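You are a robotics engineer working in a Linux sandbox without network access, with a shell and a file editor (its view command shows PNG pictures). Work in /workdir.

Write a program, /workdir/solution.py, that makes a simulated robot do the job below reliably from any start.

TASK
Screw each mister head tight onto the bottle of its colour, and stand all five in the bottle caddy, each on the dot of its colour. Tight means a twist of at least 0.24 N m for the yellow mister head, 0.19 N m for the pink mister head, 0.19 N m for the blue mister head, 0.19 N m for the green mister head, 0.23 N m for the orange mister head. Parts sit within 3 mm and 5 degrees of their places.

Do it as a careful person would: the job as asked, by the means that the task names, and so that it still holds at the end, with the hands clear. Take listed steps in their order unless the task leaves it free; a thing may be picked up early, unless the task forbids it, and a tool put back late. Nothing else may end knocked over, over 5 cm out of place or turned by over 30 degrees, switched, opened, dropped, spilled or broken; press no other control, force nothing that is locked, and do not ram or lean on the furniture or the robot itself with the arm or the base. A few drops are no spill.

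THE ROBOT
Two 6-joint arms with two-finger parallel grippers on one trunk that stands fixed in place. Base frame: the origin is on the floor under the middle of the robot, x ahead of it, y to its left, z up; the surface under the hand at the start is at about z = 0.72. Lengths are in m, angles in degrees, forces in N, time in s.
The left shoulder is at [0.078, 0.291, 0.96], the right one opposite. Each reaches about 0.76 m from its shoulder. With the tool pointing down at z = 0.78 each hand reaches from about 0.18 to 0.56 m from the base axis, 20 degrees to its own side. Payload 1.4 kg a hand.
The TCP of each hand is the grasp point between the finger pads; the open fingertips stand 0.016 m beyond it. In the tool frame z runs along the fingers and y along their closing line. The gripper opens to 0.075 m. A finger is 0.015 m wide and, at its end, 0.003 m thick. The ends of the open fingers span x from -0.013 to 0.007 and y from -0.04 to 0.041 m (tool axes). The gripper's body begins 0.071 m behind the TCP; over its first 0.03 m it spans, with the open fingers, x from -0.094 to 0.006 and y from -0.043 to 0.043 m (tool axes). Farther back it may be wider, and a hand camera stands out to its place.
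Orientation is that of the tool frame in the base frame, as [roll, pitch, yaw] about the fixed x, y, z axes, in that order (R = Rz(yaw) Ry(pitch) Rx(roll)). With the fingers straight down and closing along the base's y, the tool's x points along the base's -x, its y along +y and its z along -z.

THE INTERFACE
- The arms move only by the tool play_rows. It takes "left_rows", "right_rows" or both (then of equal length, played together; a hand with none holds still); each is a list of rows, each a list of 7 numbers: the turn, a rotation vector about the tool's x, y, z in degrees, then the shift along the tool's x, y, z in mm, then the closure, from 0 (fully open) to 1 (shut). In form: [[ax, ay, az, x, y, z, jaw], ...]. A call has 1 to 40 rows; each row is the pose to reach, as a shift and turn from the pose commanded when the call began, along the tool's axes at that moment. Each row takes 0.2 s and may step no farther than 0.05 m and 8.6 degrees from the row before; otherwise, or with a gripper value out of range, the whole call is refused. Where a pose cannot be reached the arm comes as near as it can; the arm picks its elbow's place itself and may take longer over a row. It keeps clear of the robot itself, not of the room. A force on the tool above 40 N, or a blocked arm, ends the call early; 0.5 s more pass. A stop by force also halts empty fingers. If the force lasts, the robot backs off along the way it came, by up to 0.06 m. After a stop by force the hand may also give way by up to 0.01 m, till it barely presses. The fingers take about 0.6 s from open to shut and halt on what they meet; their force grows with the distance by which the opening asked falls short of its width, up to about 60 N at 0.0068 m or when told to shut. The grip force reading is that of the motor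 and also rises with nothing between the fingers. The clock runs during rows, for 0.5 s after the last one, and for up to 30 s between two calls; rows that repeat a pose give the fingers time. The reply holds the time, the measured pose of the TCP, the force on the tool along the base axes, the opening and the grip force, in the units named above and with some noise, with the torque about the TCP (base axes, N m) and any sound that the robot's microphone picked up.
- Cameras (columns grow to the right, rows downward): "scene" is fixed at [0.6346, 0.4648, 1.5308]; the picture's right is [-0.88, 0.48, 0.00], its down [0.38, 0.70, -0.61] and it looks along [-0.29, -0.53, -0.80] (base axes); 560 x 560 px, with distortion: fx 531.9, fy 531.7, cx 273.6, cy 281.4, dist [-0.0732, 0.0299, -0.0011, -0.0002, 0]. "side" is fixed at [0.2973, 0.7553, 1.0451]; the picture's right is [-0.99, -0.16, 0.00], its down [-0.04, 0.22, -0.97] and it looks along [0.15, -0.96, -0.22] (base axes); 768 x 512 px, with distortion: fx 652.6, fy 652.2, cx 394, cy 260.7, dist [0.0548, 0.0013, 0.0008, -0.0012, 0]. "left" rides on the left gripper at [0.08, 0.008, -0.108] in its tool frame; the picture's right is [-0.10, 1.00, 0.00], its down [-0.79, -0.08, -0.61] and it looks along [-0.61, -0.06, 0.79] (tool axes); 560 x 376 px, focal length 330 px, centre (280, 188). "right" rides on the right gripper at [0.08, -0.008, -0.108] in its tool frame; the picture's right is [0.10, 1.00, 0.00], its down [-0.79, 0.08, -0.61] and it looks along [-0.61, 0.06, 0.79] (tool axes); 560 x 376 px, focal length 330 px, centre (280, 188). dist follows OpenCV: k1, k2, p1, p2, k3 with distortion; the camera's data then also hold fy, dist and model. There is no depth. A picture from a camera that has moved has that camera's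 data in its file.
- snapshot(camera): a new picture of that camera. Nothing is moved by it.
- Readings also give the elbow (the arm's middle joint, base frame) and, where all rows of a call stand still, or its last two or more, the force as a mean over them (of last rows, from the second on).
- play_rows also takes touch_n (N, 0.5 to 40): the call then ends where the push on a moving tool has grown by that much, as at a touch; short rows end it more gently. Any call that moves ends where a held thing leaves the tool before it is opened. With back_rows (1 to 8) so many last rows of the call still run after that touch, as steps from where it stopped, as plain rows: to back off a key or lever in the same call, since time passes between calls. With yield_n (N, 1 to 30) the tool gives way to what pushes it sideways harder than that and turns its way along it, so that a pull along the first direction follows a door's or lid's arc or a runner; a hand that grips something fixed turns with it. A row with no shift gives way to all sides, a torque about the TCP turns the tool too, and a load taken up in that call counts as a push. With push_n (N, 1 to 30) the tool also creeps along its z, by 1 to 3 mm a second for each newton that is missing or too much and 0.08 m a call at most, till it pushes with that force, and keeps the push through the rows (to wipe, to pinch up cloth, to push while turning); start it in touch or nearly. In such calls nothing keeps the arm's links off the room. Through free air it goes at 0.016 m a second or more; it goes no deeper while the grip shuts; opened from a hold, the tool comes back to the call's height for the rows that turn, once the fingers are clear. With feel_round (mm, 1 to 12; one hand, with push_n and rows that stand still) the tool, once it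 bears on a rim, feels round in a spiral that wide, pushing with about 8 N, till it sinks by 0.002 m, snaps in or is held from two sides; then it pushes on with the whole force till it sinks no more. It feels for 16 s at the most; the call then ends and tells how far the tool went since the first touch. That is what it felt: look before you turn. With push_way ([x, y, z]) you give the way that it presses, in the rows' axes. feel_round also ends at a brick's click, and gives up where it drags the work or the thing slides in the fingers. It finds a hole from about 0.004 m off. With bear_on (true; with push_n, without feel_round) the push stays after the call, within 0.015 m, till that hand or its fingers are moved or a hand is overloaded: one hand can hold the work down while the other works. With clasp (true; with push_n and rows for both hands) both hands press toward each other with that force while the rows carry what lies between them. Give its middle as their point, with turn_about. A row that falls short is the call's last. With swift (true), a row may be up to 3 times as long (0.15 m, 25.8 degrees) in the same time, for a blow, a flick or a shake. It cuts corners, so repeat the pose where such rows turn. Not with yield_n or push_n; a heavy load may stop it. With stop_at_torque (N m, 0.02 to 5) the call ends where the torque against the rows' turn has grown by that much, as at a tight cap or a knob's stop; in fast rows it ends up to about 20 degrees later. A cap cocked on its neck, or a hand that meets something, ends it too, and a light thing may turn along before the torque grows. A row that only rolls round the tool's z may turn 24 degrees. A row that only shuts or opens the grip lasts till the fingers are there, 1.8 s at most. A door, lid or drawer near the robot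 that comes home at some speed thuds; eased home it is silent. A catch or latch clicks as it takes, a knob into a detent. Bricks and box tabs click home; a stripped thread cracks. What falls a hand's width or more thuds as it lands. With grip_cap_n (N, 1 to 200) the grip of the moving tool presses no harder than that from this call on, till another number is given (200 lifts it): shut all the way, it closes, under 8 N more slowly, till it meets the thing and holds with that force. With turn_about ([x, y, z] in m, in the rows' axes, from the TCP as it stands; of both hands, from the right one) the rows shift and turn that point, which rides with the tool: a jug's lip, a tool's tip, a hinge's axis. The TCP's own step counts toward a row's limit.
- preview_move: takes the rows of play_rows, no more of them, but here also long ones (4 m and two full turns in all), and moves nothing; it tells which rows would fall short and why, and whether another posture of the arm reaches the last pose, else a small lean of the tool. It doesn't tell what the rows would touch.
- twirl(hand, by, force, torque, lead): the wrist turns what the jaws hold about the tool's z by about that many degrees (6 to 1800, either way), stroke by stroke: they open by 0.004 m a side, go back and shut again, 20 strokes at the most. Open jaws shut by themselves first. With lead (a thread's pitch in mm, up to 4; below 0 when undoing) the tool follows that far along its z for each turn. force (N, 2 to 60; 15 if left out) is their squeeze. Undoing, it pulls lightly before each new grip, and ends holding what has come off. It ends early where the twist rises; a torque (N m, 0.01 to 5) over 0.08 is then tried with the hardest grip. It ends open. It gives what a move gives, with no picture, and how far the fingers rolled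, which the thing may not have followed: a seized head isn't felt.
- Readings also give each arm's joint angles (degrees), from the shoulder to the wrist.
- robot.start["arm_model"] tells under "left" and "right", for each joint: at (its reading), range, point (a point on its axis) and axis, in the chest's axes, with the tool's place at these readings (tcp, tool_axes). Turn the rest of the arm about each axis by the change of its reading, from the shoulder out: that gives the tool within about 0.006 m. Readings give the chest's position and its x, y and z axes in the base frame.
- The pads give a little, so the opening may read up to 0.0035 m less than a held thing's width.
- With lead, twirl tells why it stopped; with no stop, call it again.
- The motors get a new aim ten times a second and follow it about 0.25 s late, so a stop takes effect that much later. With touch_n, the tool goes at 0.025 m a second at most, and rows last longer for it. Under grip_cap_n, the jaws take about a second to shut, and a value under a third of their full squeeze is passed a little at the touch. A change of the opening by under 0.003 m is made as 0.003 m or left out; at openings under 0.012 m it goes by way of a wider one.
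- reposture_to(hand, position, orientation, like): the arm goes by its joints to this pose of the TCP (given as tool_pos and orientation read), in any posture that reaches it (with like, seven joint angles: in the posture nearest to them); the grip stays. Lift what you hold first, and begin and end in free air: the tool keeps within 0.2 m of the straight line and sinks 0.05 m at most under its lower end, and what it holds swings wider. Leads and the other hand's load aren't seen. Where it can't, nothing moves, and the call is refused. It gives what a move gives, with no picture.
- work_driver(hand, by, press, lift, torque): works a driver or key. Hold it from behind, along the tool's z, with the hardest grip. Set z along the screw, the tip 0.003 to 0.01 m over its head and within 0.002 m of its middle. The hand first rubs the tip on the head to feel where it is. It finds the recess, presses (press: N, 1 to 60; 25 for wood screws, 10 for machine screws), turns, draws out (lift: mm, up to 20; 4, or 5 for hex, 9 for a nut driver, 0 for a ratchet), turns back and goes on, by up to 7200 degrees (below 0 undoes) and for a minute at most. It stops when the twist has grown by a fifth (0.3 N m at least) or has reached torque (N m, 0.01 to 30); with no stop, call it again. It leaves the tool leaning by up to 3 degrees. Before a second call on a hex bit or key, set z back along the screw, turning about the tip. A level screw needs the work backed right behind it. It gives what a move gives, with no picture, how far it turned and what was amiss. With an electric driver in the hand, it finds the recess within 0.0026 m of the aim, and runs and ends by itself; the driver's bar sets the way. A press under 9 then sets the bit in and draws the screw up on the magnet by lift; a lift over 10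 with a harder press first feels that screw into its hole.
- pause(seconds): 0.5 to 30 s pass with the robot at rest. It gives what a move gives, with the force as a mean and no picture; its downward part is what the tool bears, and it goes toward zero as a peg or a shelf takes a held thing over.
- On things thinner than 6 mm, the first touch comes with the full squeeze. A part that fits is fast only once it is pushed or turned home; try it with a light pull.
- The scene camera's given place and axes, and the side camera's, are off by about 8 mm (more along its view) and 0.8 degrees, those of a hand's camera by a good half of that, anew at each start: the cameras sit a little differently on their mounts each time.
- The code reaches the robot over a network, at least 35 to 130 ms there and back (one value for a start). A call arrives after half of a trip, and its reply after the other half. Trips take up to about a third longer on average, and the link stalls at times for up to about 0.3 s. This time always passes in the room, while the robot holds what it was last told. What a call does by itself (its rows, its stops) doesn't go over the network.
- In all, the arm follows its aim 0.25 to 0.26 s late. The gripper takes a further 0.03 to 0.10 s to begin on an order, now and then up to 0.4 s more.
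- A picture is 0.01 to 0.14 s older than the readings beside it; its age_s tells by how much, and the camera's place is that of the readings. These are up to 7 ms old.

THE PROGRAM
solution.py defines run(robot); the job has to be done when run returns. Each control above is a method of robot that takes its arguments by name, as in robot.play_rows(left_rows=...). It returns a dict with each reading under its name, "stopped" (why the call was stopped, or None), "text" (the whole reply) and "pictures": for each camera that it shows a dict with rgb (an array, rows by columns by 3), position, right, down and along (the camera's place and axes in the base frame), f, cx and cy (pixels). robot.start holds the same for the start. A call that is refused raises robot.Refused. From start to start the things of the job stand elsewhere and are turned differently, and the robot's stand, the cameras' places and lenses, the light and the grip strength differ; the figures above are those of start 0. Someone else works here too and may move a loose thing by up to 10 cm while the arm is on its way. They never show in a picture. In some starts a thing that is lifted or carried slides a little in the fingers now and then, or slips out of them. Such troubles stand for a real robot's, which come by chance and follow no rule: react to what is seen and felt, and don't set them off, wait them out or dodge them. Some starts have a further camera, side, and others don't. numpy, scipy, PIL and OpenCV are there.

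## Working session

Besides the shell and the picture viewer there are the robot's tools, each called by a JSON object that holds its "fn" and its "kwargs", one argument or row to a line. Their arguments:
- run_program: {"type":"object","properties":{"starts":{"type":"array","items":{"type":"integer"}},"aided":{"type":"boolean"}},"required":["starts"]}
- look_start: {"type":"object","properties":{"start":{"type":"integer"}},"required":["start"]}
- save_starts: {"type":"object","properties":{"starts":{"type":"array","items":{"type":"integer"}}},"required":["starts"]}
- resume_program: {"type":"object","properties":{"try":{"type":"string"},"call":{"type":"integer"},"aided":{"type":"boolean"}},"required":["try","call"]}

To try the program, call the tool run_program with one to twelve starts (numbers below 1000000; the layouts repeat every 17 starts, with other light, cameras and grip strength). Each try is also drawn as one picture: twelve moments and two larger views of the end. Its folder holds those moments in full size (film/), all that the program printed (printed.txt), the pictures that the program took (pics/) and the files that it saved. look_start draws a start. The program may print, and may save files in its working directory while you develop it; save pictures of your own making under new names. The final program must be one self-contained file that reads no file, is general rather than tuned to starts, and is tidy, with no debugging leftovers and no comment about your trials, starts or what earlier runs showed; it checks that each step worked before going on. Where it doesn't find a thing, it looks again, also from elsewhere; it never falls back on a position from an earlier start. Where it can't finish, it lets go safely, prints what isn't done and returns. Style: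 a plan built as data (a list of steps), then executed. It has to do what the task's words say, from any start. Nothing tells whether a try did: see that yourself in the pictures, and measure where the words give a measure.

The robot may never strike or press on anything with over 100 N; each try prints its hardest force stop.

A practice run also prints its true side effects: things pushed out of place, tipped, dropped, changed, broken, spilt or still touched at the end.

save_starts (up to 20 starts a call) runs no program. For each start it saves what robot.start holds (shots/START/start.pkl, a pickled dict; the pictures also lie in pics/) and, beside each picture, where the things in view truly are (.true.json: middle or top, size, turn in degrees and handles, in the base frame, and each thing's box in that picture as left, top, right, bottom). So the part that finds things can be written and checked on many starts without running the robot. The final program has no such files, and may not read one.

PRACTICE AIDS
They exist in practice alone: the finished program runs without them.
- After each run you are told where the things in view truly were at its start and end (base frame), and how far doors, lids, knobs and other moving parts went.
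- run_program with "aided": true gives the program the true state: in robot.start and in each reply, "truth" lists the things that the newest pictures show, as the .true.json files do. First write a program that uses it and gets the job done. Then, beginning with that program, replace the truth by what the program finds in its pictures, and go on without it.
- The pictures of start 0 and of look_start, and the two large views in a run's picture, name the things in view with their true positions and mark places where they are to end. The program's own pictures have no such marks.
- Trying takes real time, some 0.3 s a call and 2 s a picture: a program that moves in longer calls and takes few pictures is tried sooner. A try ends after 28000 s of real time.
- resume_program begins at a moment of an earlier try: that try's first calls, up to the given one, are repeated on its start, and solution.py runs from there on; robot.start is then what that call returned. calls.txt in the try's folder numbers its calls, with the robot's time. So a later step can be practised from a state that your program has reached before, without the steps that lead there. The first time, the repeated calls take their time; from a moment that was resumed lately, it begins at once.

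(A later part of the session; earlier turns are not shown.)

```bash
cd /workdir; cat src/a_*.py src/b_*.py
```

```text
"""Screws five mister heads onto their bottles and stands them on their dots in the caddy.

The hand cameras find everything by fitting small 3-D models to their pictures; the first pictures also
calibrate the arms. Each bottle is brought to a free spot that both arms reach and gets its head there.
One hand then holds it while the other turns the head tight, and it is set on its dot by sight.
Lengths are in m (shapes in mm), angles in degrees; a pose is a 4 x 4 matrix in the base frame.
"""
import contextlib
import functools
import itertools
import math
from collections import Counter, namedtuple

import cv2
import numpy as np
from numpy.linalg import inv, norm
from scipy.spatial import ConvexHull
from scipy.spatial.transform import Rotation

TABLE = 0.72
TIGHT = {"yellow": 0.24, "pink": 0.19, "blue": 0.19, "green": 0.19, "orange": 0.23}


class Trouble(Exception):
    """A step did not work out."""


# ---------------------------------------------------------------- poses and kinematics

X, Y, Z = range(3)
DOWN = np.diag([-1.0, 1, -1, 1])
JOINT_MIN = np.array([-148, -88, 24, -88, 2, -118.0])
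JOINT_MAX = np.array([173, 118, 175, 88, 178, 118.0])


def turn(axis, degrees):
    angle, i, j = np.radians(degrees), (axis + 1) % 3, (axis + 2) % 3
    pose = np.zeros(np.shape(angle) + (4, 4)) + np.eye(4)
    pose[..., i, i] = pose[..., j, j] = np.cos(angle)
    pose[..., j, i], pose[..., i, j] = np.sin(angle), -np.sin(angle)
    return pose


def shift(x=0.0, y=0.0, z=0.0):
    offset = np.stack(np.broadcast_arrays(x, y, z), -1)
    pose = np.zeros(offset.shape[:-1] + (4, 4)) + np.eye(4)
    pose[..., :3, 3] = offset
    return pose


def make_pose(position, rotation):
    pose = shift(*position)
    pose[:3, :3] = rotation.as_matrix()
    return pose


def moved(pose, step):
    """The pose after a step: a shift and a rotation vector about its own origin, both in outer axes."""
    rotation = Rotation.from_rotvec(step[3:], degrees=True) * Rotation.from_matrix(pose[:3, :3])
    return make_pose(pose[:3, 3] + step[:3], rotation)


def step_between(a, b):
    """The step that `moved` needs to take pose a to pose b."""
    rotation = Rotation.from_matrix(b[..., :3, :3] @ np.swapaxes(a[..., :3, :3], -1, -2))
    return np.concatenate([b[..., :3, 3] - a[..., :3, 3], rotation.as_rotvec(degrees=True)], -1)


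def apply(pose, points):
    return points @ np.swapaxes(pose[..., :3, :3], -1, -2) + pose[..., None, :3, 3]


def yaw_of(pose):
    return np.degrees(np.arctan2(pose[..., 1, 0], pose[..., 0, 0]))


def tilt_of(pose):
    return math.degrees(math.acos(np.clip(pose[2, 2], -1, 1)))


def wrap(degrees):
    return (degrees + 180) % 360 - 180


def standing(xy, yaw=0.0, z=TABLE):
    return shift(xy[0], xy[1], z) @ turn(Z, yaw)


def pointing(heading, pitch=0.0):
    """Tool orientation: fingers down, then pitched forward toward the heading."""
    return turn(Z, heading) @ turn(Y, -np.asarray(pitch, float)) @ DOWN


def link_poses(side, joints):
    """Upper arm, forearm, wrist and tool for joint angles of shape (..., 6); side is 1 on the left."""
    q = np.moveaxis(joints, -1, 0)
    upper = shift(0.06, 0.3 * side, 0.96) @ turn(Z, -side * q[0]) @ shift(x=0.02) @ turn(Y, q[1])
    fore = upper @ shift(z=0.264) @ turn(Y, q[2] - 90)
    wrist = fore @ shift(0.245, 0, 0.06) @ turn(Y, q[3] - 90)
    hand = wrist @ shift(z=-0.074) @ turn(X, side * (q[4] - 90)) @ turn(Z, side * q[5])
    return upper, fore, wrist, hand @ DOWN @ shift(0.044, 0, 0.1663)


def solve_joints(side, tool):
    """Joint angles for tool poses; beyond its reach the arm comes out straight, which is out of range."""
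    hand = tool @ shift(-0.044, 0, -0.1663) @ DOWN
    x, y, z = np.moveaxis(hand[..., :3, 3] - [0.06, 0.3 * side, 0.96], -1, 0)
    swing = np.arctan2(y, x)
    m = turn(Z, -np.degrees(swing)) @ hand
    pitch = np.arctan2(m[..., 0, 2], m[..., 2, 2])
    out, up = np.hypot(x, y) - 0.02 + 0.074 * np.sin(pitch), z + 0.074 * np.cos(pitch)
    span, upper, fore = np.hypot(out, up), 0.264, math.hypot(0.245, 0.06)
    lift = np.arccos(np.clip((span**2 + upper**2 - fore**2) / (2 * upper * span), -1, 1))
    bend = np.arccos(np.clip((span**2 - upper**2 - fore**2) / (2 * upper * fore), -1, 1))
    shoulder, elbow = np.arctan2(out, up) - lift, bend + math.atan2(0.06, 0.245)
    lean, roll = np.arcsin(np.clip(m[..., 1, 2], -1, 1)), np.arctan2(m[..., 1, 0], m[..., 1, 1])
    return np.degrees(np.stack([-side * swing, shoulder, elbow, pitch - shoulder - elbow + np.pi,
                                np.pi / 2 - side * lean, side * roll], -1))


def joint_margin(joints):
    return np.minimum(joints - JOINT_MIN, JOINT_MAX - joints).min(-1)


# ---------------------------------------------------------------- shapes

CELL_PITCH = 0.068
CELLS = [(i * CELL_PITCH, j * CELL_PITCH / 2) for j in (1, -1) for i in (-1, 0, 1)]
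CADDY_FLOOR = 0.004
COLLAR_IN_STAND = 0.0815    # height of a head's collar over the table while it waits in its stand
COLLAR_RESTING = 0.0825     # and over the bottle's foot, before and after it is screwed down
COLLAR_TIGHT = 0.0777
TUBE = 0.066


class Part:
    """A convex piece of a thing. Without a colour it only hides; of a hollow one only the rim is seen."""

    def __init__(self, points_mm, colour=None, hollow=False):
        self.points, self.colour, self.hollow = np.array(points_mm, float) / 1000, colour, hollow
        self.planes = np.unique(ConvexHull(self.points).equations.round(6), axis=0)
        self.centre = self.points.mean(0)
        self.radius = norm(self.points - self.centre, axis=1).max()

    def depth(self, eye, rays):
        """How far along each unit ray from the eye the part begins."""
        depth = np.full(len(rays), np.inf)
        to_centre = self.centre - eye
        near = np.nonzero(to_centre @ to_centre - np.maximum(rays @ to_centre, 0) ** 2 < self.radius**2)[0]
        if len(near) and not self.hollow:
            slope = rays[near] @ self.planes[:, :3].T + 1e-12
            reach = -(self.planes[:, :3] @ eye + self.planes[:, 3]) / slope
            enter = np.where(slope < 0, reach, -np.inf).max(1)
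            leave = np.where(slope > 0, reach, np.inf).min(1)
            depth[near] = np.where((enter < leave) & (leave > 0), enter, np.inf)
        return depth


# parts are what the cameras see; blocks (middle, half sizes, corner radius) and balls are for keeping clear.
Shape = namedtuple("Shape", "parts blocks balls")


def lathe(profile, sides=32):
    angle = np.arange(sides) * 2 * np.pi / sides
    return np.vstack([np.c_[r * np.cos(angle), r * np.sin(angle), np.full(sides, z)] for r, z in profile])


def box(xs, ys, zs):
    return np.array(list(itertools.product(xs, ys, zs)), float)


def chain(a, b, radius, count):
    return [[*point, radius] for point in np.linspace(a, b, count)]


def make_shape(parts, blocks_mm, balls_mm):
    return Shape(parts, np.reshape(blocks_mm, (-1, 7)) / 1000, np.reshape(balls_mm, (-1, 4)) / 1000)


def bottle_shape(colour):
    """Origin in the middle of the foot."""
    parts = [Part(lathe([(25.5, 0), (26.5, 2), (26.7, 6), (28.5, 20), (29, 34.7)]), "white"),
             Part(lathe([(29, 34.7), (29, 45.7)]), colour),
             Part(lathe([(29, 45.7), (29, 48.4), (28.4, 50.3), (22, 57), (16.5, 63.6)]), "white"),
             Part(lathe([(16.6, 63.6), (14.5, 77.4)]), "white"),
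             Part(lathe([(11.8, 77.4), (11.8, 91.6)]), "white")]
    balls = [[0, 0, 30, 29], [0, 0, 66, 17], [0, 0, 82, 13]]
    balls += [[*point, 8] for point in lathe([(20, 8), (21, 48)], 8)]
    return make_shape(parts, [[0, 0, 28, 29, 29, 28, 29], [0, 0, 74, 16, 16, 18, 16]], balls)


def head_shape(colour, lift=0.0):
    """Origin on the axis, `lift` below the collar; the nozzle points along x."""
    x, z = np.array([(-20.9, 33.3), (-17.3, 45.2), (-14.7, 47.2), (0.1, 49.3), (12.8, 50.7), (34.6, 48.6),
                     (35, 35.7), (-10.4, 25.6)]).T
    shroud = [np.c_[x - bevel * np.sign(x - 5), np.full(8, y), z - bevel * np.sign(z - 40)]
              for y, bevel in ((-9.5, 0.8), (9.5, 0.8), (-8, 0), (8, 0))]
    trigger = [box(xs, (-4.8, 4.8), (z,)) for xs, z in (((15.7, 27.2), 32), ((32,), 15), ((33.4, 37.9), -1.9))]
    pieces = [(lathe([(15, 0), (15.3, 2), (15.3, 13.5), (13.7, 16.9)]), colour),
              (lathe([(10, 16.9), (10, 32)], 16), "white"),
              (np.vstack(shroud), "white"),
              (lathe([(6.1, 34.8), (6.1, 43.7), (4.6, 45.2)], 16)[:, ::-1] + [0, 0, 42.1], colour),
              (np.vstack(trigger), colour)]
    up = np.array([0, 0, 1000 * lift])
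    blocks = np.array([[0, 0, 16, 15.5, 15.5, 16, 15.5], [12, 0, 40, 33.5, 9.5, 11.5, 4], [27, 0, 15, 11, 5, 17, 2]])
    balls = np.array(chain([-12, 0, 41], [38, 0, 41], 11, 6) + chain([24, 0, 26], [35, 0, 2], 6, 4)
                     + chain([0, 0, -63], [0, 0, -10], 3, 6) + [[0, 0, 10, 17]])
    blocks[:, :3] += up
    balls[:, :3] += up
    return make_shape([Part(points + up, hue) for points, hue in pieces], blocks, balls)


def mister_shape(colour, collar):
    """A bottle with its head on."""
    bottle, head = bottle_shape(colour), head_shape(colour, collar)
    return Shape(bottle.parts[:-1] + head.parts, np.vstack([bottle.blocks, head.blocks]),
                 np.vstack([bottle.balls, head.balls]))


def caddy_shape(cells):
    """Origin under the middle, x along the long side; cells gives each colour's place."""
    arc = np.radians(np.arange(0, 91, 15))
    corner = np.c_[90.3 + 14 * np.cos(arc), 56.2 + 14 * np.sin(arc), np.ones(len(arc))]
    shell = [corner * [i, j, z] for i in (1, -1) for j in (1, -1) for z in (1, 39.3)]
    parts = [Part(lathe([(22.2, 3.8), (22.2, 3.9)]) + [1000 * x, 1000 * y, 0], colour)
             for colour, (x, y) in cells.items()]
    parts += [Part(box((x - 1.2, x + 1.2), (-67, 67), (0, 38))) for x in (-101, -34, 34, 101)]
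    parts += [Part(box((-101, 101), (y - 1.2, y + 1.2), (0, 38))) for y in (-67, 0, 67)]
    parts.append(Part(np.vstack(shell), "grey", hollow=True))
    return make_shape(parts, [0, 0, 20, 104, 70, 20, 14], [])


def stand_shape(posts):
    """The drip stand, from the places of its posts (in m)."""
    places = 1000 * np.c_[posts, np.zeros((len(posts), 5))]
    blocks = places[:, None] + [[0, 0, 48, 10, 10, 48, 10], [0, 0, 5, 44, 44, 5, 44]]
    return make_shape([Part(lathe([(8.5, 8), (8.5, 94)], 12) + place[:3]) for place in places], blocks, [])


def finger_part():
    """The finger on the tool's +y side, with its pad at y = 0."""
    return Part(np.vstack([box((-14, 8), (-1, 4), (17,)), box((-94, 12), (-1, 26), (-62,))]))


def hand_balls(opening):
    """Balls round the hand, in the tool frame; those of the finger ends come first."""
    tips, rest = [], chain([-44, 0, -166], [-44, 0, -110], 33, 3) + chain([-10, 0, -128], [75, 0, -128], 9, 5)
    rest.append([95, 0, -128, 21])
    for x in (-78, -44, -10):
        rest += chain([x, -32, -82], [x, 32, -82], 21, 3)
    for side in (-1, 1):
        y = side * 500 * opening
        tips += [[-3, y + side * 2, 7, 10], [-6, y + side * 3, -8, 12]]
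        for out, back, z, radius, count in ((6, -24, -26, 13, 2), (10, -44, -45, 14, 3), (11, -84, -61, 14, 5)):
            rest += chain([-4, y + side * out, z], [back, y + side * out, z], radius, count)
    return np.array(tips + rest) / 1000


FINGER = finger_part()
LINK_BALLS = [np.array(balls) / 1000 for balls in (chain([0, 0, 130], [0, 0, 264], 40, 3),
                                                  chain([0, 0, 50], [245, 0, 60], 42, 6),
                                                  [[45, 0, -25, 40], [60, 0, -74, 42]])]
TRUNK = np.array([[-90, 0, 430, 250, 440, 430, 10], [0, 0, 1200, 50, 50, 400, 20]]) / 1000


def block_distance(blocks, points):
    """Distance from points (..., 3) to the nearest of some upright blocks with rounded corners."""
    over = abs(points[..., None, :] - blocks[:, :3]) - blocks[:, 3:6]
    x, y = over[..., 0] + blocks[:, 6], over[..., 1] + blocks[:, 6]
    side = np.hypot(np.maximum(x, 0), np.maximum(y, 0)) + np.minimum(np.maximum(x, y), 0) - blocks[:, 6]
    outside = np.hypot(np.maximum(side, 0), np.maximum(over[..., 2], 0))
    return (outside + np.minimum(np.maximum(side, over[..., 2]), 0)).min(-1)


def placed_balls(pose, balls):
    centres = apply(pose, balls[:, :3])
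    return np.concatenate([centres, np.broadcast_to(balls[:, 3:], centres.shape[:-1] + (1,))], -1)


def ball_distance(balls, others):
    """The least gap between sets of balls (..., n, 4) and one other set (m, 4)."""
    a, b = balls[..., :3], others[:, :3]
    squares = (a**2).sum(-1)[..., None] + (b**2).sum(-1) - 2 * a @ b.T
    return (np.sqrt(np.maximum(squares, 0)) - balls[..., 3:] - others[:, 3]).min((-1, -2))


# How far a thing may be from where it is believed to be, as a step (shift and rotation vector).
ON_TABLE = np.array([0.04, 0.04, 1e-5, 0.01, 0.01, 10])
PERCHED = np.array([0.04, 0.04, 0.001, 1.5, 1.5, 10])
FALLEN = np.array([0.02, 0.02, 0.02, 20, 20, 20])
IN_HAND = np.array([0.003, 0.003, 0.003, 2.5, 2.5, 2.5])


class Thing:
    """A bottle, head, mister (the two joined), the drip stand or the caddy."""

    def __init__(self, kind, colour, shape, pose, slack=ON_TABLE):
        self.kind, self.colour, self.shape, self.pose, self.slack = kind, colour, shape, pose, slack
        self.holder = self.taken_from = None    # the arm that holds it, and where that found it
        self.support = self.berth = None        # the caddy once it stands on its dot, and its pose in that
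        self.turned, self.tight, self.fallen = 0.0, False, False

    def __str__(self):
        return f"the {self.colour} {self.kind}" if self.colour else f"the {self.kind}"

    @property
    def key(self):
        return self.kind, self.colour

    @property
    def xy(self):
        return self.pose[:2, 3]

    @property
    def hues(self):
        return sorted({part.colour for part in self.shape.parts} & set(TIGHT))
```

```bash
cd /workdir; cat src/c_*.py
```

```text
# ---------------------------------------------------------------- seeing

# Hue, its tolerance and the least saturation of each colour in a white-balanced picture.
HUES = {"yellow": (52, 10, 0.42), "pink": (329, 22, 0.22), "blue": (217, 22, 0.38), "green": (117, 35, 0.34),
        "orange": (18, 9, 0.45)}
WORK_AREA = np.array([[0.18, -0.4], [0.76, 0.42]])
CALIBRATION_SLACK = np.array([0.7, 0.7, 0.7, 3, 3, 3,                 # joint offsets,
                              0.004, 0.003, 0.005, 0.4, 0.4, 0.4,     # the camera's mount,
                              0.012, 0.004, 0.004, 0.5, 0.5, 0.1])    # the shoulder's seat
PLAY_SLACK = np.array([0.12, 0.12, 0.12, 0.15, 0.28, 0.15])           # of the joints, from picture to picture
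MATCHED = 0.5

# Each point of the thing should appear on the line through its pixel that is square to its normal;
# `sought` is how many points of its outline were looked for.
Sighting = namedtuple("Sighting", "view thing points pixels normals spread sought")


def ramp(value, zero, one):
    return np.clip((value - zero) / (one - zero), 0, 1)


def white_point(pictures):
    pixels = np.concatenate([rgb[::3, ::3].reshape(-1, 3) for rgb in pictures]).astype(np.float32)
    pixels = pixels[pixels.max(1) < 250]
    darkest = pixels.min(1)
    return np.median(pixels[darkest >= np.percentile(darkest, 93)], 0)


class View:
    """One picture of a hand camera, with the state of the arms when it was taken."""

    def __init__(self, arm, picture, other_arm):
        self.arm, self.rgb, self.focal = arm, picture["rgb"], picture["f"]
        self.size = np.array(self.rgb.shape[1::-1])
        self.middle = np.array([picture["cx"], picture["cy"]]) - 0.5
        self.joints = solve_joints(arm.side, camera_pose(picture) @ inv(arm.given_mount))
        self.play, self.opening = np.zeros(6), arm.opening
        self.other_balls = other_arm.balls(other_arm.joints(), loaded=False)
        self.update()

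    def update(self):
        self.tool = self.arm.pose(self.joints + self.arm.offsets + self.play)
        self.camera = self.tool @ self.arm.mount
        self.to_camera, self.eye = inv(self.camera), self.camera[:3, 3]

    def image(self):
        return cv2.GaussianBlur(self.rgb.astype(np.float32), (0, 0), 0.7) / self.arm.white

    def maps(self):
        """Rates each pixel for each colour."""
        hue, saturation, value = cv2.split(cv2.cvtColor(self.image, cv2.COLOR_RGB2HSV))
        hue -= 13 * (value - 0.6)    # shade makes the warm colours redder
        maps = {colour: ramp(abs(wrap(hue - middle)), 1.3 * width, 0.7 * width)
                * ramp(saturation, least - 0.12, least + 0.12) * ramp(value, 0.12, 0.25)
                for colour, (middle, width, least) in HUES.items()}
        return {**maps, "white": ramp(saturation, 0.4, 0.15) * ramp(value, 0.3, 0.5),
                "grey": ramp(saturation, 0.5, 0.25) * ramp(value, 0.7, 0.55)}

    def project(self, points):
        local = apply(self.to_camera, points)
        return local[:, :2] / np.maximum(local[:, 2:], 0.01) * self.focal + self.middle

    def rays(self, pixels):
        rays = np.c_[(pixels - self.middle) / self.focal, np.ones(len(pixels))] @ self.camera[:3, :3].T
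        return rays / norm(rays, axis=1, keepdims=True)

    def on_plane(self, pixel, z):
        ray = self.rays(np.array([pixel]))[0]
        return self.eye + ray * (z - self.eye[2]) / min(ray[2], -0.05)

    def shows(self, part, pose):
        x, y, z = apply(self.to_camera @ pose, part.centre[None])[0]
        return z > 0.03 and (np.abs([x, y]) - 1.5 * part.radius < z * self.size / 2 / self.focal).all()

    def fingers(self):
        return [(FINGER, self.tool @ np.diag([1, side, 1, 1]) @ shift(y=self.opening / 2)) for side in (1, -1)]

    def paint(self, canvas, part, pose, value, corner=(0, 0)):
        pixels = np.clip(self.project(apply(pose, part.points)) - corner, -4000, 4000)
        cv2.fillConvexPoly(canvas, cv2.convexHull((pixels * 8).round().astype(np.int32)), value, shift=3)

    def open_to(self, position, others=()):
        """The pixels where neither the robot nor the other things stand in front of that position."""
        mask, distance = np.ones(self.size[::-1], np.float32), norm(position - self.eye)
        parts = [(part, thing.pose) for thing in others for part in thing.shape.parts if not part.hollow]
        nearer = [(part, pose) for part, pose in parts
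                  if self.shows(part, pose) and norm(apply(pose, part.centre[None]) - self.eye) < distance
                  and apply(pose, part.points)[:, 2].max() > position[2] - 0.01]
        for part, pose in self.fingers() + nearer:
            self.paint(mask, part, pose, 0)
        centres, radii = self.other_balls[:, :3], self.other_balls[:, 3]
        for (x, y, z), radius in zip(apply(self.to_camera, centres), radii):
            if 0.03 < z and math.hypot(x, y, z) < distance:
                pixel = np.array([x, y]) / z * self.focal + self.middle
                cv2.circle(mask, pixel.round().astype(int).tolist(), int(1.1 * radius / z * self.focal), 0, -1)
        return mask

    def open_for(self, thing, things):
        """The pixels where the other things leave this one in view; anything may cover the caddy's dots."""
        position = thing.pose[:3, 3] - [0, 0, thing.kind == "caddy"]
        return self.open_to(position, [other for other in things if other is not thing])


def camera_pose(picture):
    axes = np.array([picture["right"], picture["down"], picture["along"]]).T
    return make_pose(picture["position"], Rotation.from_matrix(axes))


def cut(image, corner, size):
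    """A window of the image, zero where it overhangs."""
    move = np.float32([[1, 0, -corner[0]], [0, 1, -corner[1]]])
    return cv2.warpAffine(image, move, tuple(size.tolist()), flags=cv2.INTER_NEAREST)


def match(view, shape, pose, hue, mask, reach, grain=1, known=False):
    """Slides a drawing of the shape over the picture, by up to `reach` pixels in steps of `grain`.

    Returns the best score (0 to 1), the middle of the coloured parts and the pixel where it fits;
    the score is None where too little of them would be in view. A thing that is known to be about
    there may be told by its white silhouette when its colour is seen edge-on.
    """
    coloured = [part for part in shape.parts if part.colour == hue]
    point = np.mean([part.centre for part in coloured], 0)
    pixel = view.project(apply(pose, point[None]))[0]
    if not any(view.shows(part, pose) for part in coloured):
        return None, point, pixel
    drawn = np.vstack([part.points for part in shape.parts if part.colour in (hue, "white")])
    pixels = np.clip(view.project(apply(pose, drawn)), -100, view.size + 100)
    corner = pixels.min(0).astype(int) - 8
    size = pixels.max(0).astype(int) + 9 - corner
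    drawing, eye_height = np.zeros(size[::-1], np.uint8), (inv(pose) @ view.camera)[2, 3]
    for part in sorted(shape.parts, key=lambda part: -abs(part.centre[2] - eye_height)):
        if part.colour in (hue, "white", None):
            view.paint(drawing, part, pose, {hue: 1, "white": 2, None: 0}[part.colour], corner)
    window, steps = cv2.dilate((drawing > 0).astype(np.uint8), np.ones((15, 15))), reach // grain
    visible, colour, white = (cut(image, corner - steps * grain, size + 2 * steps * grain)[::grain, ::grain]
                              for image in (mask, view.maps[hue], view.maps["white"]))

    def overlap(image, stencil):
        return grain**2 * cv2.matchTemplate(image * visible, np.float32(stencil[::grain, ::grain]), cv2.TM_CCORR)

    expected, enough = overlap(1, drawing == 1), max(40, 0.4 * (drawing == 1).sum())
    score = 2 * overlap(colour, drawing == 1) / (expected + overlap(colour, window) + 1)
    score *= 0.3 + 0.7 * (overlap(white, drawing == 2) + 1) / (overlap(1, drawing == 2) + 1)
    score[expected < enough] = 0
    if known and (drawing == 1).sum() < 0.08 * (drawing == 2).sum():
        inside, around = (overlap(white, stencil) / (overlap(1, stencil) + 1)
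                          for stencil in (drawing == 2, (window > 0) & (drawing == 0)))
        score = np.maximum(score, (inside - around) * (overlap(1, drawing == 2) > 0.5 * (drawing == 2).sum()))
    row, column = np.unravel_index(score.argmax(), score.shape)
    if score[row, column] < MATCHED and expected[steps, steps] < 1.5 * enough:
        return None, point, pixel
    return float(score[row, column]), point, pixel + grain * np.array([column - steps, row - steps])


def candidates(view, thing, near=None):
    """Upright poses, with their scores, in which the thing would explain a patch of its colour."""
    patches = (view.maps[thing.colour] > 0.5).astype(np.uint8)
    _, _, stats, middles = cv2.connectedComponentsWithStats(cv2.dilate(patches, np.ones((3, 3))))
    z = TABLE + (COLLAR_IN_STAND if thing.kind == "head" else 0)
    anchor = next(part for part in thing.shape.parts if part.colour == thing.colour).centre[2]
    found = []
    for index in 1 + np.argsort(-stats[1:, cv2.CC_STAT_AREA])[:8]:
        seed = view.on_plane(middles[index], z + anchor)
        scale = view.focal / norm(seed - view.eye)
        inside = (WORK_AREA[0] < seed[:2]).all() and (seed[:2] < WORK_AREA[1]).all()
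        if not inside or not 8e-5 < stats[index, cv2.CC_STAT_AREA] / scale**2 < 3e-3:
            continue
        reach = int(0.03 * scale) + 4
        white = cut(view.maps["white"], middles[index] - reach, np.full(2, 2 * reach)).mean()
        if white < 0.12 or near is not None and norm(seed[:2] - near) > 0.18:
            continue
        mask, xy = view.open_to(seed), seed[:2]
        yaws = [0] if thing.kind == "bottle" else range(0, 360, 24)
        for grain in (1 + reach // 18, 1 + reach // 40):
            tries = [(match(view, thing.shape, standing(xy, yaw, z), thing.colour, mask, reach, grain), yaw)
                     for yaw in yaws]
            (score, point, pixel), yaw = max(tries, key=lambda entry: entry[0][0] or 0)
            if (score or 0) < 0.4:
                break
            xy = view.on_plane(pixel, z + point[2])[:2] - apply(turn(Z, yaw), point[None])[0, :2]
            yaws, reach = [0] if thing.kind == "bottle" else yaw + np.arange(-8, 9, 8), 6
        else:
            found.append((score, standing(xy, yaw, z)))
    return found


def caddy_candidate(view):
    """The best fit of the caddy's grid to the coloured dots: score, pose and the cell of each colour."""
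    grain, hues = 0.004, list(TIGHT)
    xs, ys = (np.arange(low, high, grain) for low, high in WORK_AREA.T)
    ground = np.stack(np.broadcast_arrays(xs[:, None], ys, TABLE + CADDY_FLOOR), -1)
    pixels = view.project(ground.reshape(-1, 3)).reshape(len(xs), len(ys), 2).astype(np.float32)
    radius = np.hypot(*np.mgrid[-8:9, -8:9]) * grain
    disc, ring = radius < 0.021, (radius > 0.025) & (radius < 0.033)
    kernel = np.float32(disc / disc.sum() - ring / ring.sum())
    dots = np.array([cv2.filter2D(cv2.remap(view.maps[hue], pixels, None, cv2.INTER_LINEAR), -1, kernel)
                     for hue in hues])
    dots = np.pad(np.sqrt(np.maximum(dots, 0)), ((0, 0), (20, 20), (20, 20)))
    best = (-1, None, None)
    for yaw in range(-180, 0, 3):
        offsets = (np.array(CELLS) @ turn(Z, yaw)[:2, :2].T / grain).round().astype(int) + 20
        layers = np.array([dots[:, i:i + len(xs), j:j + len(ys)] for i, j in offsets])
        score = layers.max(0).mean(0)
        i, j = np.unravel_index(score.argmax(), score.shape)
        cells = {hue: CELLS[k] for hue, k in zip(hues, layers[:, :, i, j].argmax(0))}
        if score[i, j] > best[0] and len(set(cells.values())) == len(hues):
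            best = (score[i, j], standing((xs[i], ys[j]), yaw), cells)
    return best


def colour_sightings(view, things, fitted, reach):
    """Where the coloured parts of the fitted things appear, within reach pixels of where they are expected."""
    sightings = []
    for thing in fitted:
        mask = view.open_for(thing, things)
        for hue in thing.hues:
            score, point, pixel = match(view, thing.shape, thing.pose, hue, mask, reach, 1 + reach // 20, known=True)
            if (score or 0) > MATCHED:
                sightings.append(Sighting(view, thing, np.array([point] * 2), np.array([pixel] * 2), np.eye(2), 2, 0))
    return sightings


def part_outline(view, part, pose):
    """Points every few pixels round the part's silhouette: on the part, in the picture, and the normals."""
    world = apply(pose, part.points)
    pixels, depth = view.project(world), apply(view.to_camera, world)[:, 2]
    a = cv2.convexHull(pixels.astype(np.float32), returnPoints=False).ravel()
    b = np.roll(a, -1)
    sides = pixels[b] - pixels[a]
    lengths = norm(sides, axis=1)
    ends = np.cumsum(lengths)
    along = np.arange(2, ends[-1] if depth.min() > 0.02 else 0, 4)
    i = np.searchsorted(ends, along)
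    a, b, t = a[i], b[i], (along - ends[i]) / lengths[i] + 1
    t = (t * depth[a] / (t * depth[a] + (1 - t) * depth[b]))[:, None]
    points = part.points[a] * (1 - t) + part.points[b] * t
    spots, normals = view.project(apply(pose, points)), sides[i, ::-1] * [1, -1] / lengths[i, None]
    normals *= np.sign(((spots - pixels.mean(0)) * normals).sum(1))[:, None]
    usable = ((spots > 4) & (spots < view.size - 5)).all(1) & ~(part.hollow & (points[:, 2] < part.centre[2]))
    return np.c_[points, spots, normals][usable]


def find_edges(view, colour, pixels, normals, reach):
    """How far along each normal the colour really ends, and whether a clear edge was found."""
    offsets = np.arange(-reach - 4, reach + 4.01, 0.5)
    probes = (pixels[:, None] + normals[:, None] * offsets[:, None]).astype(np.float32)
    profile, rgb = (cv2.remap(image, probes, None, cv2.INTER_LINEAR, borderMode=cv2.BORDER_REPLICATE)
                    for image in (view.maps[colour], view.image))
    drop = cv2.filter2D(profile, -1, np.float32([[0.2] * 5 + [0] * 3 + [-0.2] * 5]))
    contrast = norm(np.roll(rgb, -2, 1) - np.roll(rgb, 2, 1), axis=2)
    rows = np.arange(len(pixels))
    k = (drop * (1 - 0.25 * abs(offsets) / reach) * (abs(offsets) <= reach)).argmax(1)
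    clear = drop[rows, k] > 0.45
    nearby = np.clip(k[:, None] + np.arange(-3, 4), 3, len(offsets) - 4)
    k = nearby[rows, contrast[rows[:, None], nearby].argmax(1)]
    before, peak, after = (contrast[rows, k + d] for d in (-1, 0, 1))
    fraction = 0.25 * (before - after) / np.minimum(before - 2 * peak + after, -1e-6)
    return offsets[k] + fraction, clear & (peak >= before) & (peak >= after)


def edge_sightings(view, things, fitted, reach):
    """Where the visible outlines of the fitted things appear; all things may hide them."""
    entries = [(part, thing.pose, thing) for thing in things for part in thing.shape.parts
               if view.shows(part, thing.pose)] + [(part, pose, None) for part, pose in view.fingers()]
    outlines = {k: part_outline(view, part, pose) for k, (part, pose, thing) in enumerate(entries)
                if thing in fitted and part.colour}
    if not sum(map(len, outlines.values())):
        return []
    own = np.concatenate([np.full(len(outline), k) for k, outline in outlines.items()])
    points, pixels, normals = np.split(np.vstack(list(outlines.values())), [3, 5], axis=1)
    distance = np.concatenate([norm(apply(entries[k][1], outline[:, :3]) - view.eye, axis=1)
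                               for k, outline in outlines.items()])
    rays = view.rays(np.vstack([pixels + side * normals for side in (-1.5, 1, 3)]))
    depths = [part.depth((inv(pose) @ view.camera)[:3, 3], rays @ pose[:3, :3]) for part, pose, _ in entries]
    towards = view.other_balls[:, :3] - view.eye
    ahead = rays @ towards.T
    hit = (ahead > 0) & ((towards**2).sum(1) - ahead**2 < view.other_balls[:, 3] ** 2)
    depths = np.array(depths + [np.where(hit, ahead, 9.0).min(1)])
    first, depth = depths.argmin(0).reshape(3, -1), depths.min(0).reshape(3, -1)
    colours = np.array([part.colour or "" for part, _, _ in entries] + [""])
    owners = np.array([id(thing) for _, _, thing in entries] + [0])
    hollow = np.array([part.hollow for part, _, _ in entries])
    usable = np.where(hollow[own], (owners[first[0]] == owners[own]) | (depth[0] > distance), first[0] == own)
    usable &= ((colours[first[1:]] != colours[own]) & (depth[1:] > distance - 0.004)).all(0)
    sought = Counter(owners[own[usable]])
    for colour in np.unique(colours[own[usable]]):
        chosen = np.nonzero(usable & (colours[own] == colour))[0]
        offset, usable[chosen] = find_edges(view, colour, pixels[chosen], normals[chosen], reach)
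        pixels[chosen] += normals[chosen] * offset[:, None]
    groups = [(thing, usable & (owners[own] == id(thing))) for thing in fitted]
    return [Sighting(view, thing, points[group], pixels[group], normals[group], 1.5, sought[id(thing)])
            for thing, group in groups if group.sum() >= 8]


def camera_slopes(view):
    """The camera's step for a unit change of each number of its arm's calibration."""
    tools = view.arm.pose(view.joints + view.arm.offsets + view.play + 0.01 * np.eye(6))
    by_joints = step_between(view.camera, tools @ view.arm.mount).T / 0.01
    by_seat = np.eye(6)
    by_seat[:3, 3:] = np.radians(np.cross(np.eye(3), view.eye - view.arm.shoulder[:3, 3])).T
    return np.c_[by_joints, np.kron(np.eye(2), view.tool[:3, :3]), by_seat]


def sighted(sightings):
    """The things in the sightings, and the caddy if one of them stands in that."""
    return list(dict.fromkeys(thing for sighting in sightings
                              for thing in (sighting.thing, sighting.thing.support) if thing))


def adjust(sightings, believed, tolerance, calibrate):
    """One robust least-squares step on the things' poses, the views' play and, if asked, the calibration."""
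    views = list(dict.fromkeys(sighting.view for sighting in sightings))
    things = sighted(sightings)
    arms = list(dict.fromkeys(view.arm for view in views)) if calibrate else []
    priors = ([(view, view.play, PLAY_SLACK) for view in views]
              + [(thing, step_between(believed[thing], thing.pose), thing.slack) for thing in things]
              + [(arm, arm.calibration, CALIBRATION_SLACK) for arm in arms])
    if not priors:
        return
    owners, values, slacks = zip(*priors)
    ends = np.cumsum([len(slack) for slack in slacks])
    span = {owner: slice(end - len(slack), end) for owner, slack, end in zip(owners, slacks, ends)}
    scale = np.concatenate(slacks)
    normal, gradient = np.eye(len(scale)), np.concatenate(values) / scale
    slopes, terms = {view: camera_slopes(view) for view in views}, []
    for view, thing, points, pixels, normals, spread, _ in sightings:
        world = apply(thing.pose, points)
        local = apply(view.to_camera, world)
        error = ((view.project(world) - pixels) * normals).sum(1)
        pull = np.c_[normals, -(normals * local[:, :2]).sum(1) / local[:, 2]] * view.focal / local[:, 2:]
        pull = pull @ view.camera[:3, :3].T
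        by_camera = -np.c_[pull, np.radians(np.cross(world - view.eye, pull))] @ slopes[view]
        rows = np.zeros((len(error), len(scale)))
        rows[:, span[thing]] = np.c_[pull, np.radians(np.cross(world - thing.pose[:3, 3], pull))]
        rows[:, span[view]] = by_camera[:, :6]
        if calibrate:
            rows[:, span[view.arm]] = by_camera
        terms.append((rows * scale, error, spread))
    for thing in filter(lambda thing: thing.support, things):    # it keeps its place in the caddy, counted in mm
        lever, rows = thing.support.pose[:3, :3] @ thing.berth[:3, 3], np.zeros((2, len(scale)))
        rows[:, span[thing]] = np.eye(2, 6)
        rows[:, span[thing.support]] = -np.c_[np.eye(2, 3), np.radians(np.cross(lever, np.eye(2, 3)))]
        terms.append((1000 * rows * scale, 1000 * (thing.xy - thing.support.xy - lever[:2]), 0.4))
    for rows, error, spread in terms:
        weight = 1 / (1 + (error / tolerance) ** 2) / spread**2
        normal += rows.T @ (rows * weight[:, None])
        gradient += rows.T @ (error * weight)
    step = -np.linalg.solve(normal, gradient) * scale
    for arm in arms:
        arm.calibrate(arm.calibration + step[span[arm]])
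    for thing in things:
        thing.pose = moved(thing.pose, step[span[thing]])
    for view in views:
        view.play = view.play + step[span[view]]


def fit(views, things, reaches, hiding=(), calibrate=False, least_edges=20):
    """Fits the things to the views, by colour first and then by outline; returns those that were seen well."""
    believed, present = {thing: thing.pose for thing in things}, [*things, *hiding]

    def settle(sightings, tolerances):
        for tolerance in tolerances:
            adjust(sightings, believed, tolerance, calibrate)
            for view in views:
                view.update()

    for reach in reaches:
        sightings = [sighting for view in views for sighting in colour_sightings(view, present, things, reach)]
        settle(sightings, (reach, reach / 3, 3))
    fitted = sighted(sightings)
    for reach in (7, 5, 3, 3):
        sightings = [sighting for view in views for sighting in edge_sightings(view, present, fitted, reach)]
        settle(sightings, (reach / 2, reach / 3))
    edges, sought = Counter(), Counter()
    for view, thing, points, pixels, normals, _, count in sightings:
        sought[thing] += count
        edges[thing] += (abs(((view.project(apply(thing.pose, points)) - pixels) * normals).sum(1)) < 1.2).sum()
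    seen = {thing for thing in fitted if edges[thing] >= max(least_edges, 0.45 * sought[thing])}
    seen |= {support for support, count in Counter(thing.support for thing in seen).items() if support and count > 1}
    for thing in sorted(set(things) - seen, key=lambda thing: bool(thing.support)):
        thing.pose = thing.support.pose @ thing.berth if thing.support else believed[thing]
    return seen


def colour_spots(views, thing, others):
    """Up to three places where the views agree on a patch of the thing's colour that no other thing explains."""
    axes = [np.arange(low, high, 0.008) for low, high in (WORK_AREA - [[0.04, 0], [0.08, 0]]).T]
    points = np.stack(np.meshgrid(*axes, TABLE + np.arange(0.015, 0.11, 0.015)), -1).reshape(-1, 3)
    votes = -2 * norm(points[:, :2] - thing.xy, axis=1)
    for view in views:
        unexplained = np.ones(view.size[::-1], np.float32)
        for other in others:
            for part in other.shape.parts:
                if part.colour == thing.colour and view.shows(part, other.pose):
                    view.paint(unexplained, part, other.pose, 0)
        unexplained = cv2.erode(unexplained, np.ones((9, 9)))
        patches = cv2.GaussianBlur(view.maps[thing.colour] * unexplained, (0, 0), 11)
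        vote = (ramp(patches, 0, 0.2) - 0.3) * view.open_to(view.eye + [0, 0, 1])
        pixels = view.project(points).round().astype(int)
        inside = ((pixels >= 0) & (pixels < view.size)).all(1)
        votes[inside] += vote[pixels[inside, 1], pixels[inside, 0]]
    spots = []
    while len(spots) < 3 and votes.max() > 0:
        spots.append(points[votes.argmax()])
        votes[norm(points[:, :2] - spots[-1][:2], axis=1) < 0.06] = 0
    return spots


def recognise(views, thing, spot, others):
    """The pose, however it lies, in which the thing best explains the views of this spot, and its score."""
    masks = [view.open_to(spot, others) for view in views]
    centres = [part.centre for part in thing.shape.parts if part.colour == thing.colour]
    middle, rings = np.mean(centres, 0), [centre for centre in centres if norm(centre[:2]) < 0.001]

    def rate(pose, reach):
        """Moves the pose to where the views' best matches cross."""
        point, scores, normal, pull = apply(pose, middle[None])[0], [], 0.01 * np.eye(3), np.zeros(3)
        for view, mask in zip(views, masks):
            score, _, pixel = match(view, thing.shape, pose, thing.colour, mask, reach, 1 + reach // 8)
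            scores.append(0.35 if score is None else score)
            ray = view.rays(pixel[None])[0]
            across = (score or 0) ** 2 * (np.eye(3) - np.outer(ray, ray))
            normal, pull = normal + across, pull + across @ (view.eye - point)
        pose = shift(*np.linalg.solve(normal, pull)) @ pose
        sunk = max(0, TABLE - 0.008 - min(apply(pose, part.points)[:, 2].min() for part in thing.shape.parts))
        return np.mean(scores) - 10 * sunk, pose

    def best(poses, reach, count):
        return [pose for _, pose in sorted((rate(pose, reach) for pose in poses), key=lambda r: -r[0])[:count]]

    steps = np.arange(70) + 0.5
    slants = turn(Z, 137.5 * steps) @ turn(Y, np.degrees(np.arccos(1 - steps / 35)))
    turns = (slants[:, None] @ turn(Z, [0] if thing.kind == "bottle" else np.arange(0, 360, 30))).reshape(-1, 4, 4)
    nudges = shift(*middle) @ np.vstack([turn(axis, [-9, 9]) for axis in (X, Y, Z)] + [[np.eye(4)]]) @ shift(*-middle)
    results, guesses = [], np.vstack([shift(*spot) @ turns @ shift(*-ring) for ring in rings])
    for pose in best(best(guesses, 30, 40), 6, 5):
        for _ in range(3):
            pose = best(pose @ nudges, 6, 1)[0]
        trial = Thing(thing.kind, thing.colour, thing.shape, pose, FALLEN)
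        seen = all(trial in fit(views, [trial], (6,), hiding=others) for _ in range(2))
        results.append((rate(trial.pose, 1)[0] - 0.15 * (not seen), trial.pose))
    return max(results, key=lambda result: result[0])
```

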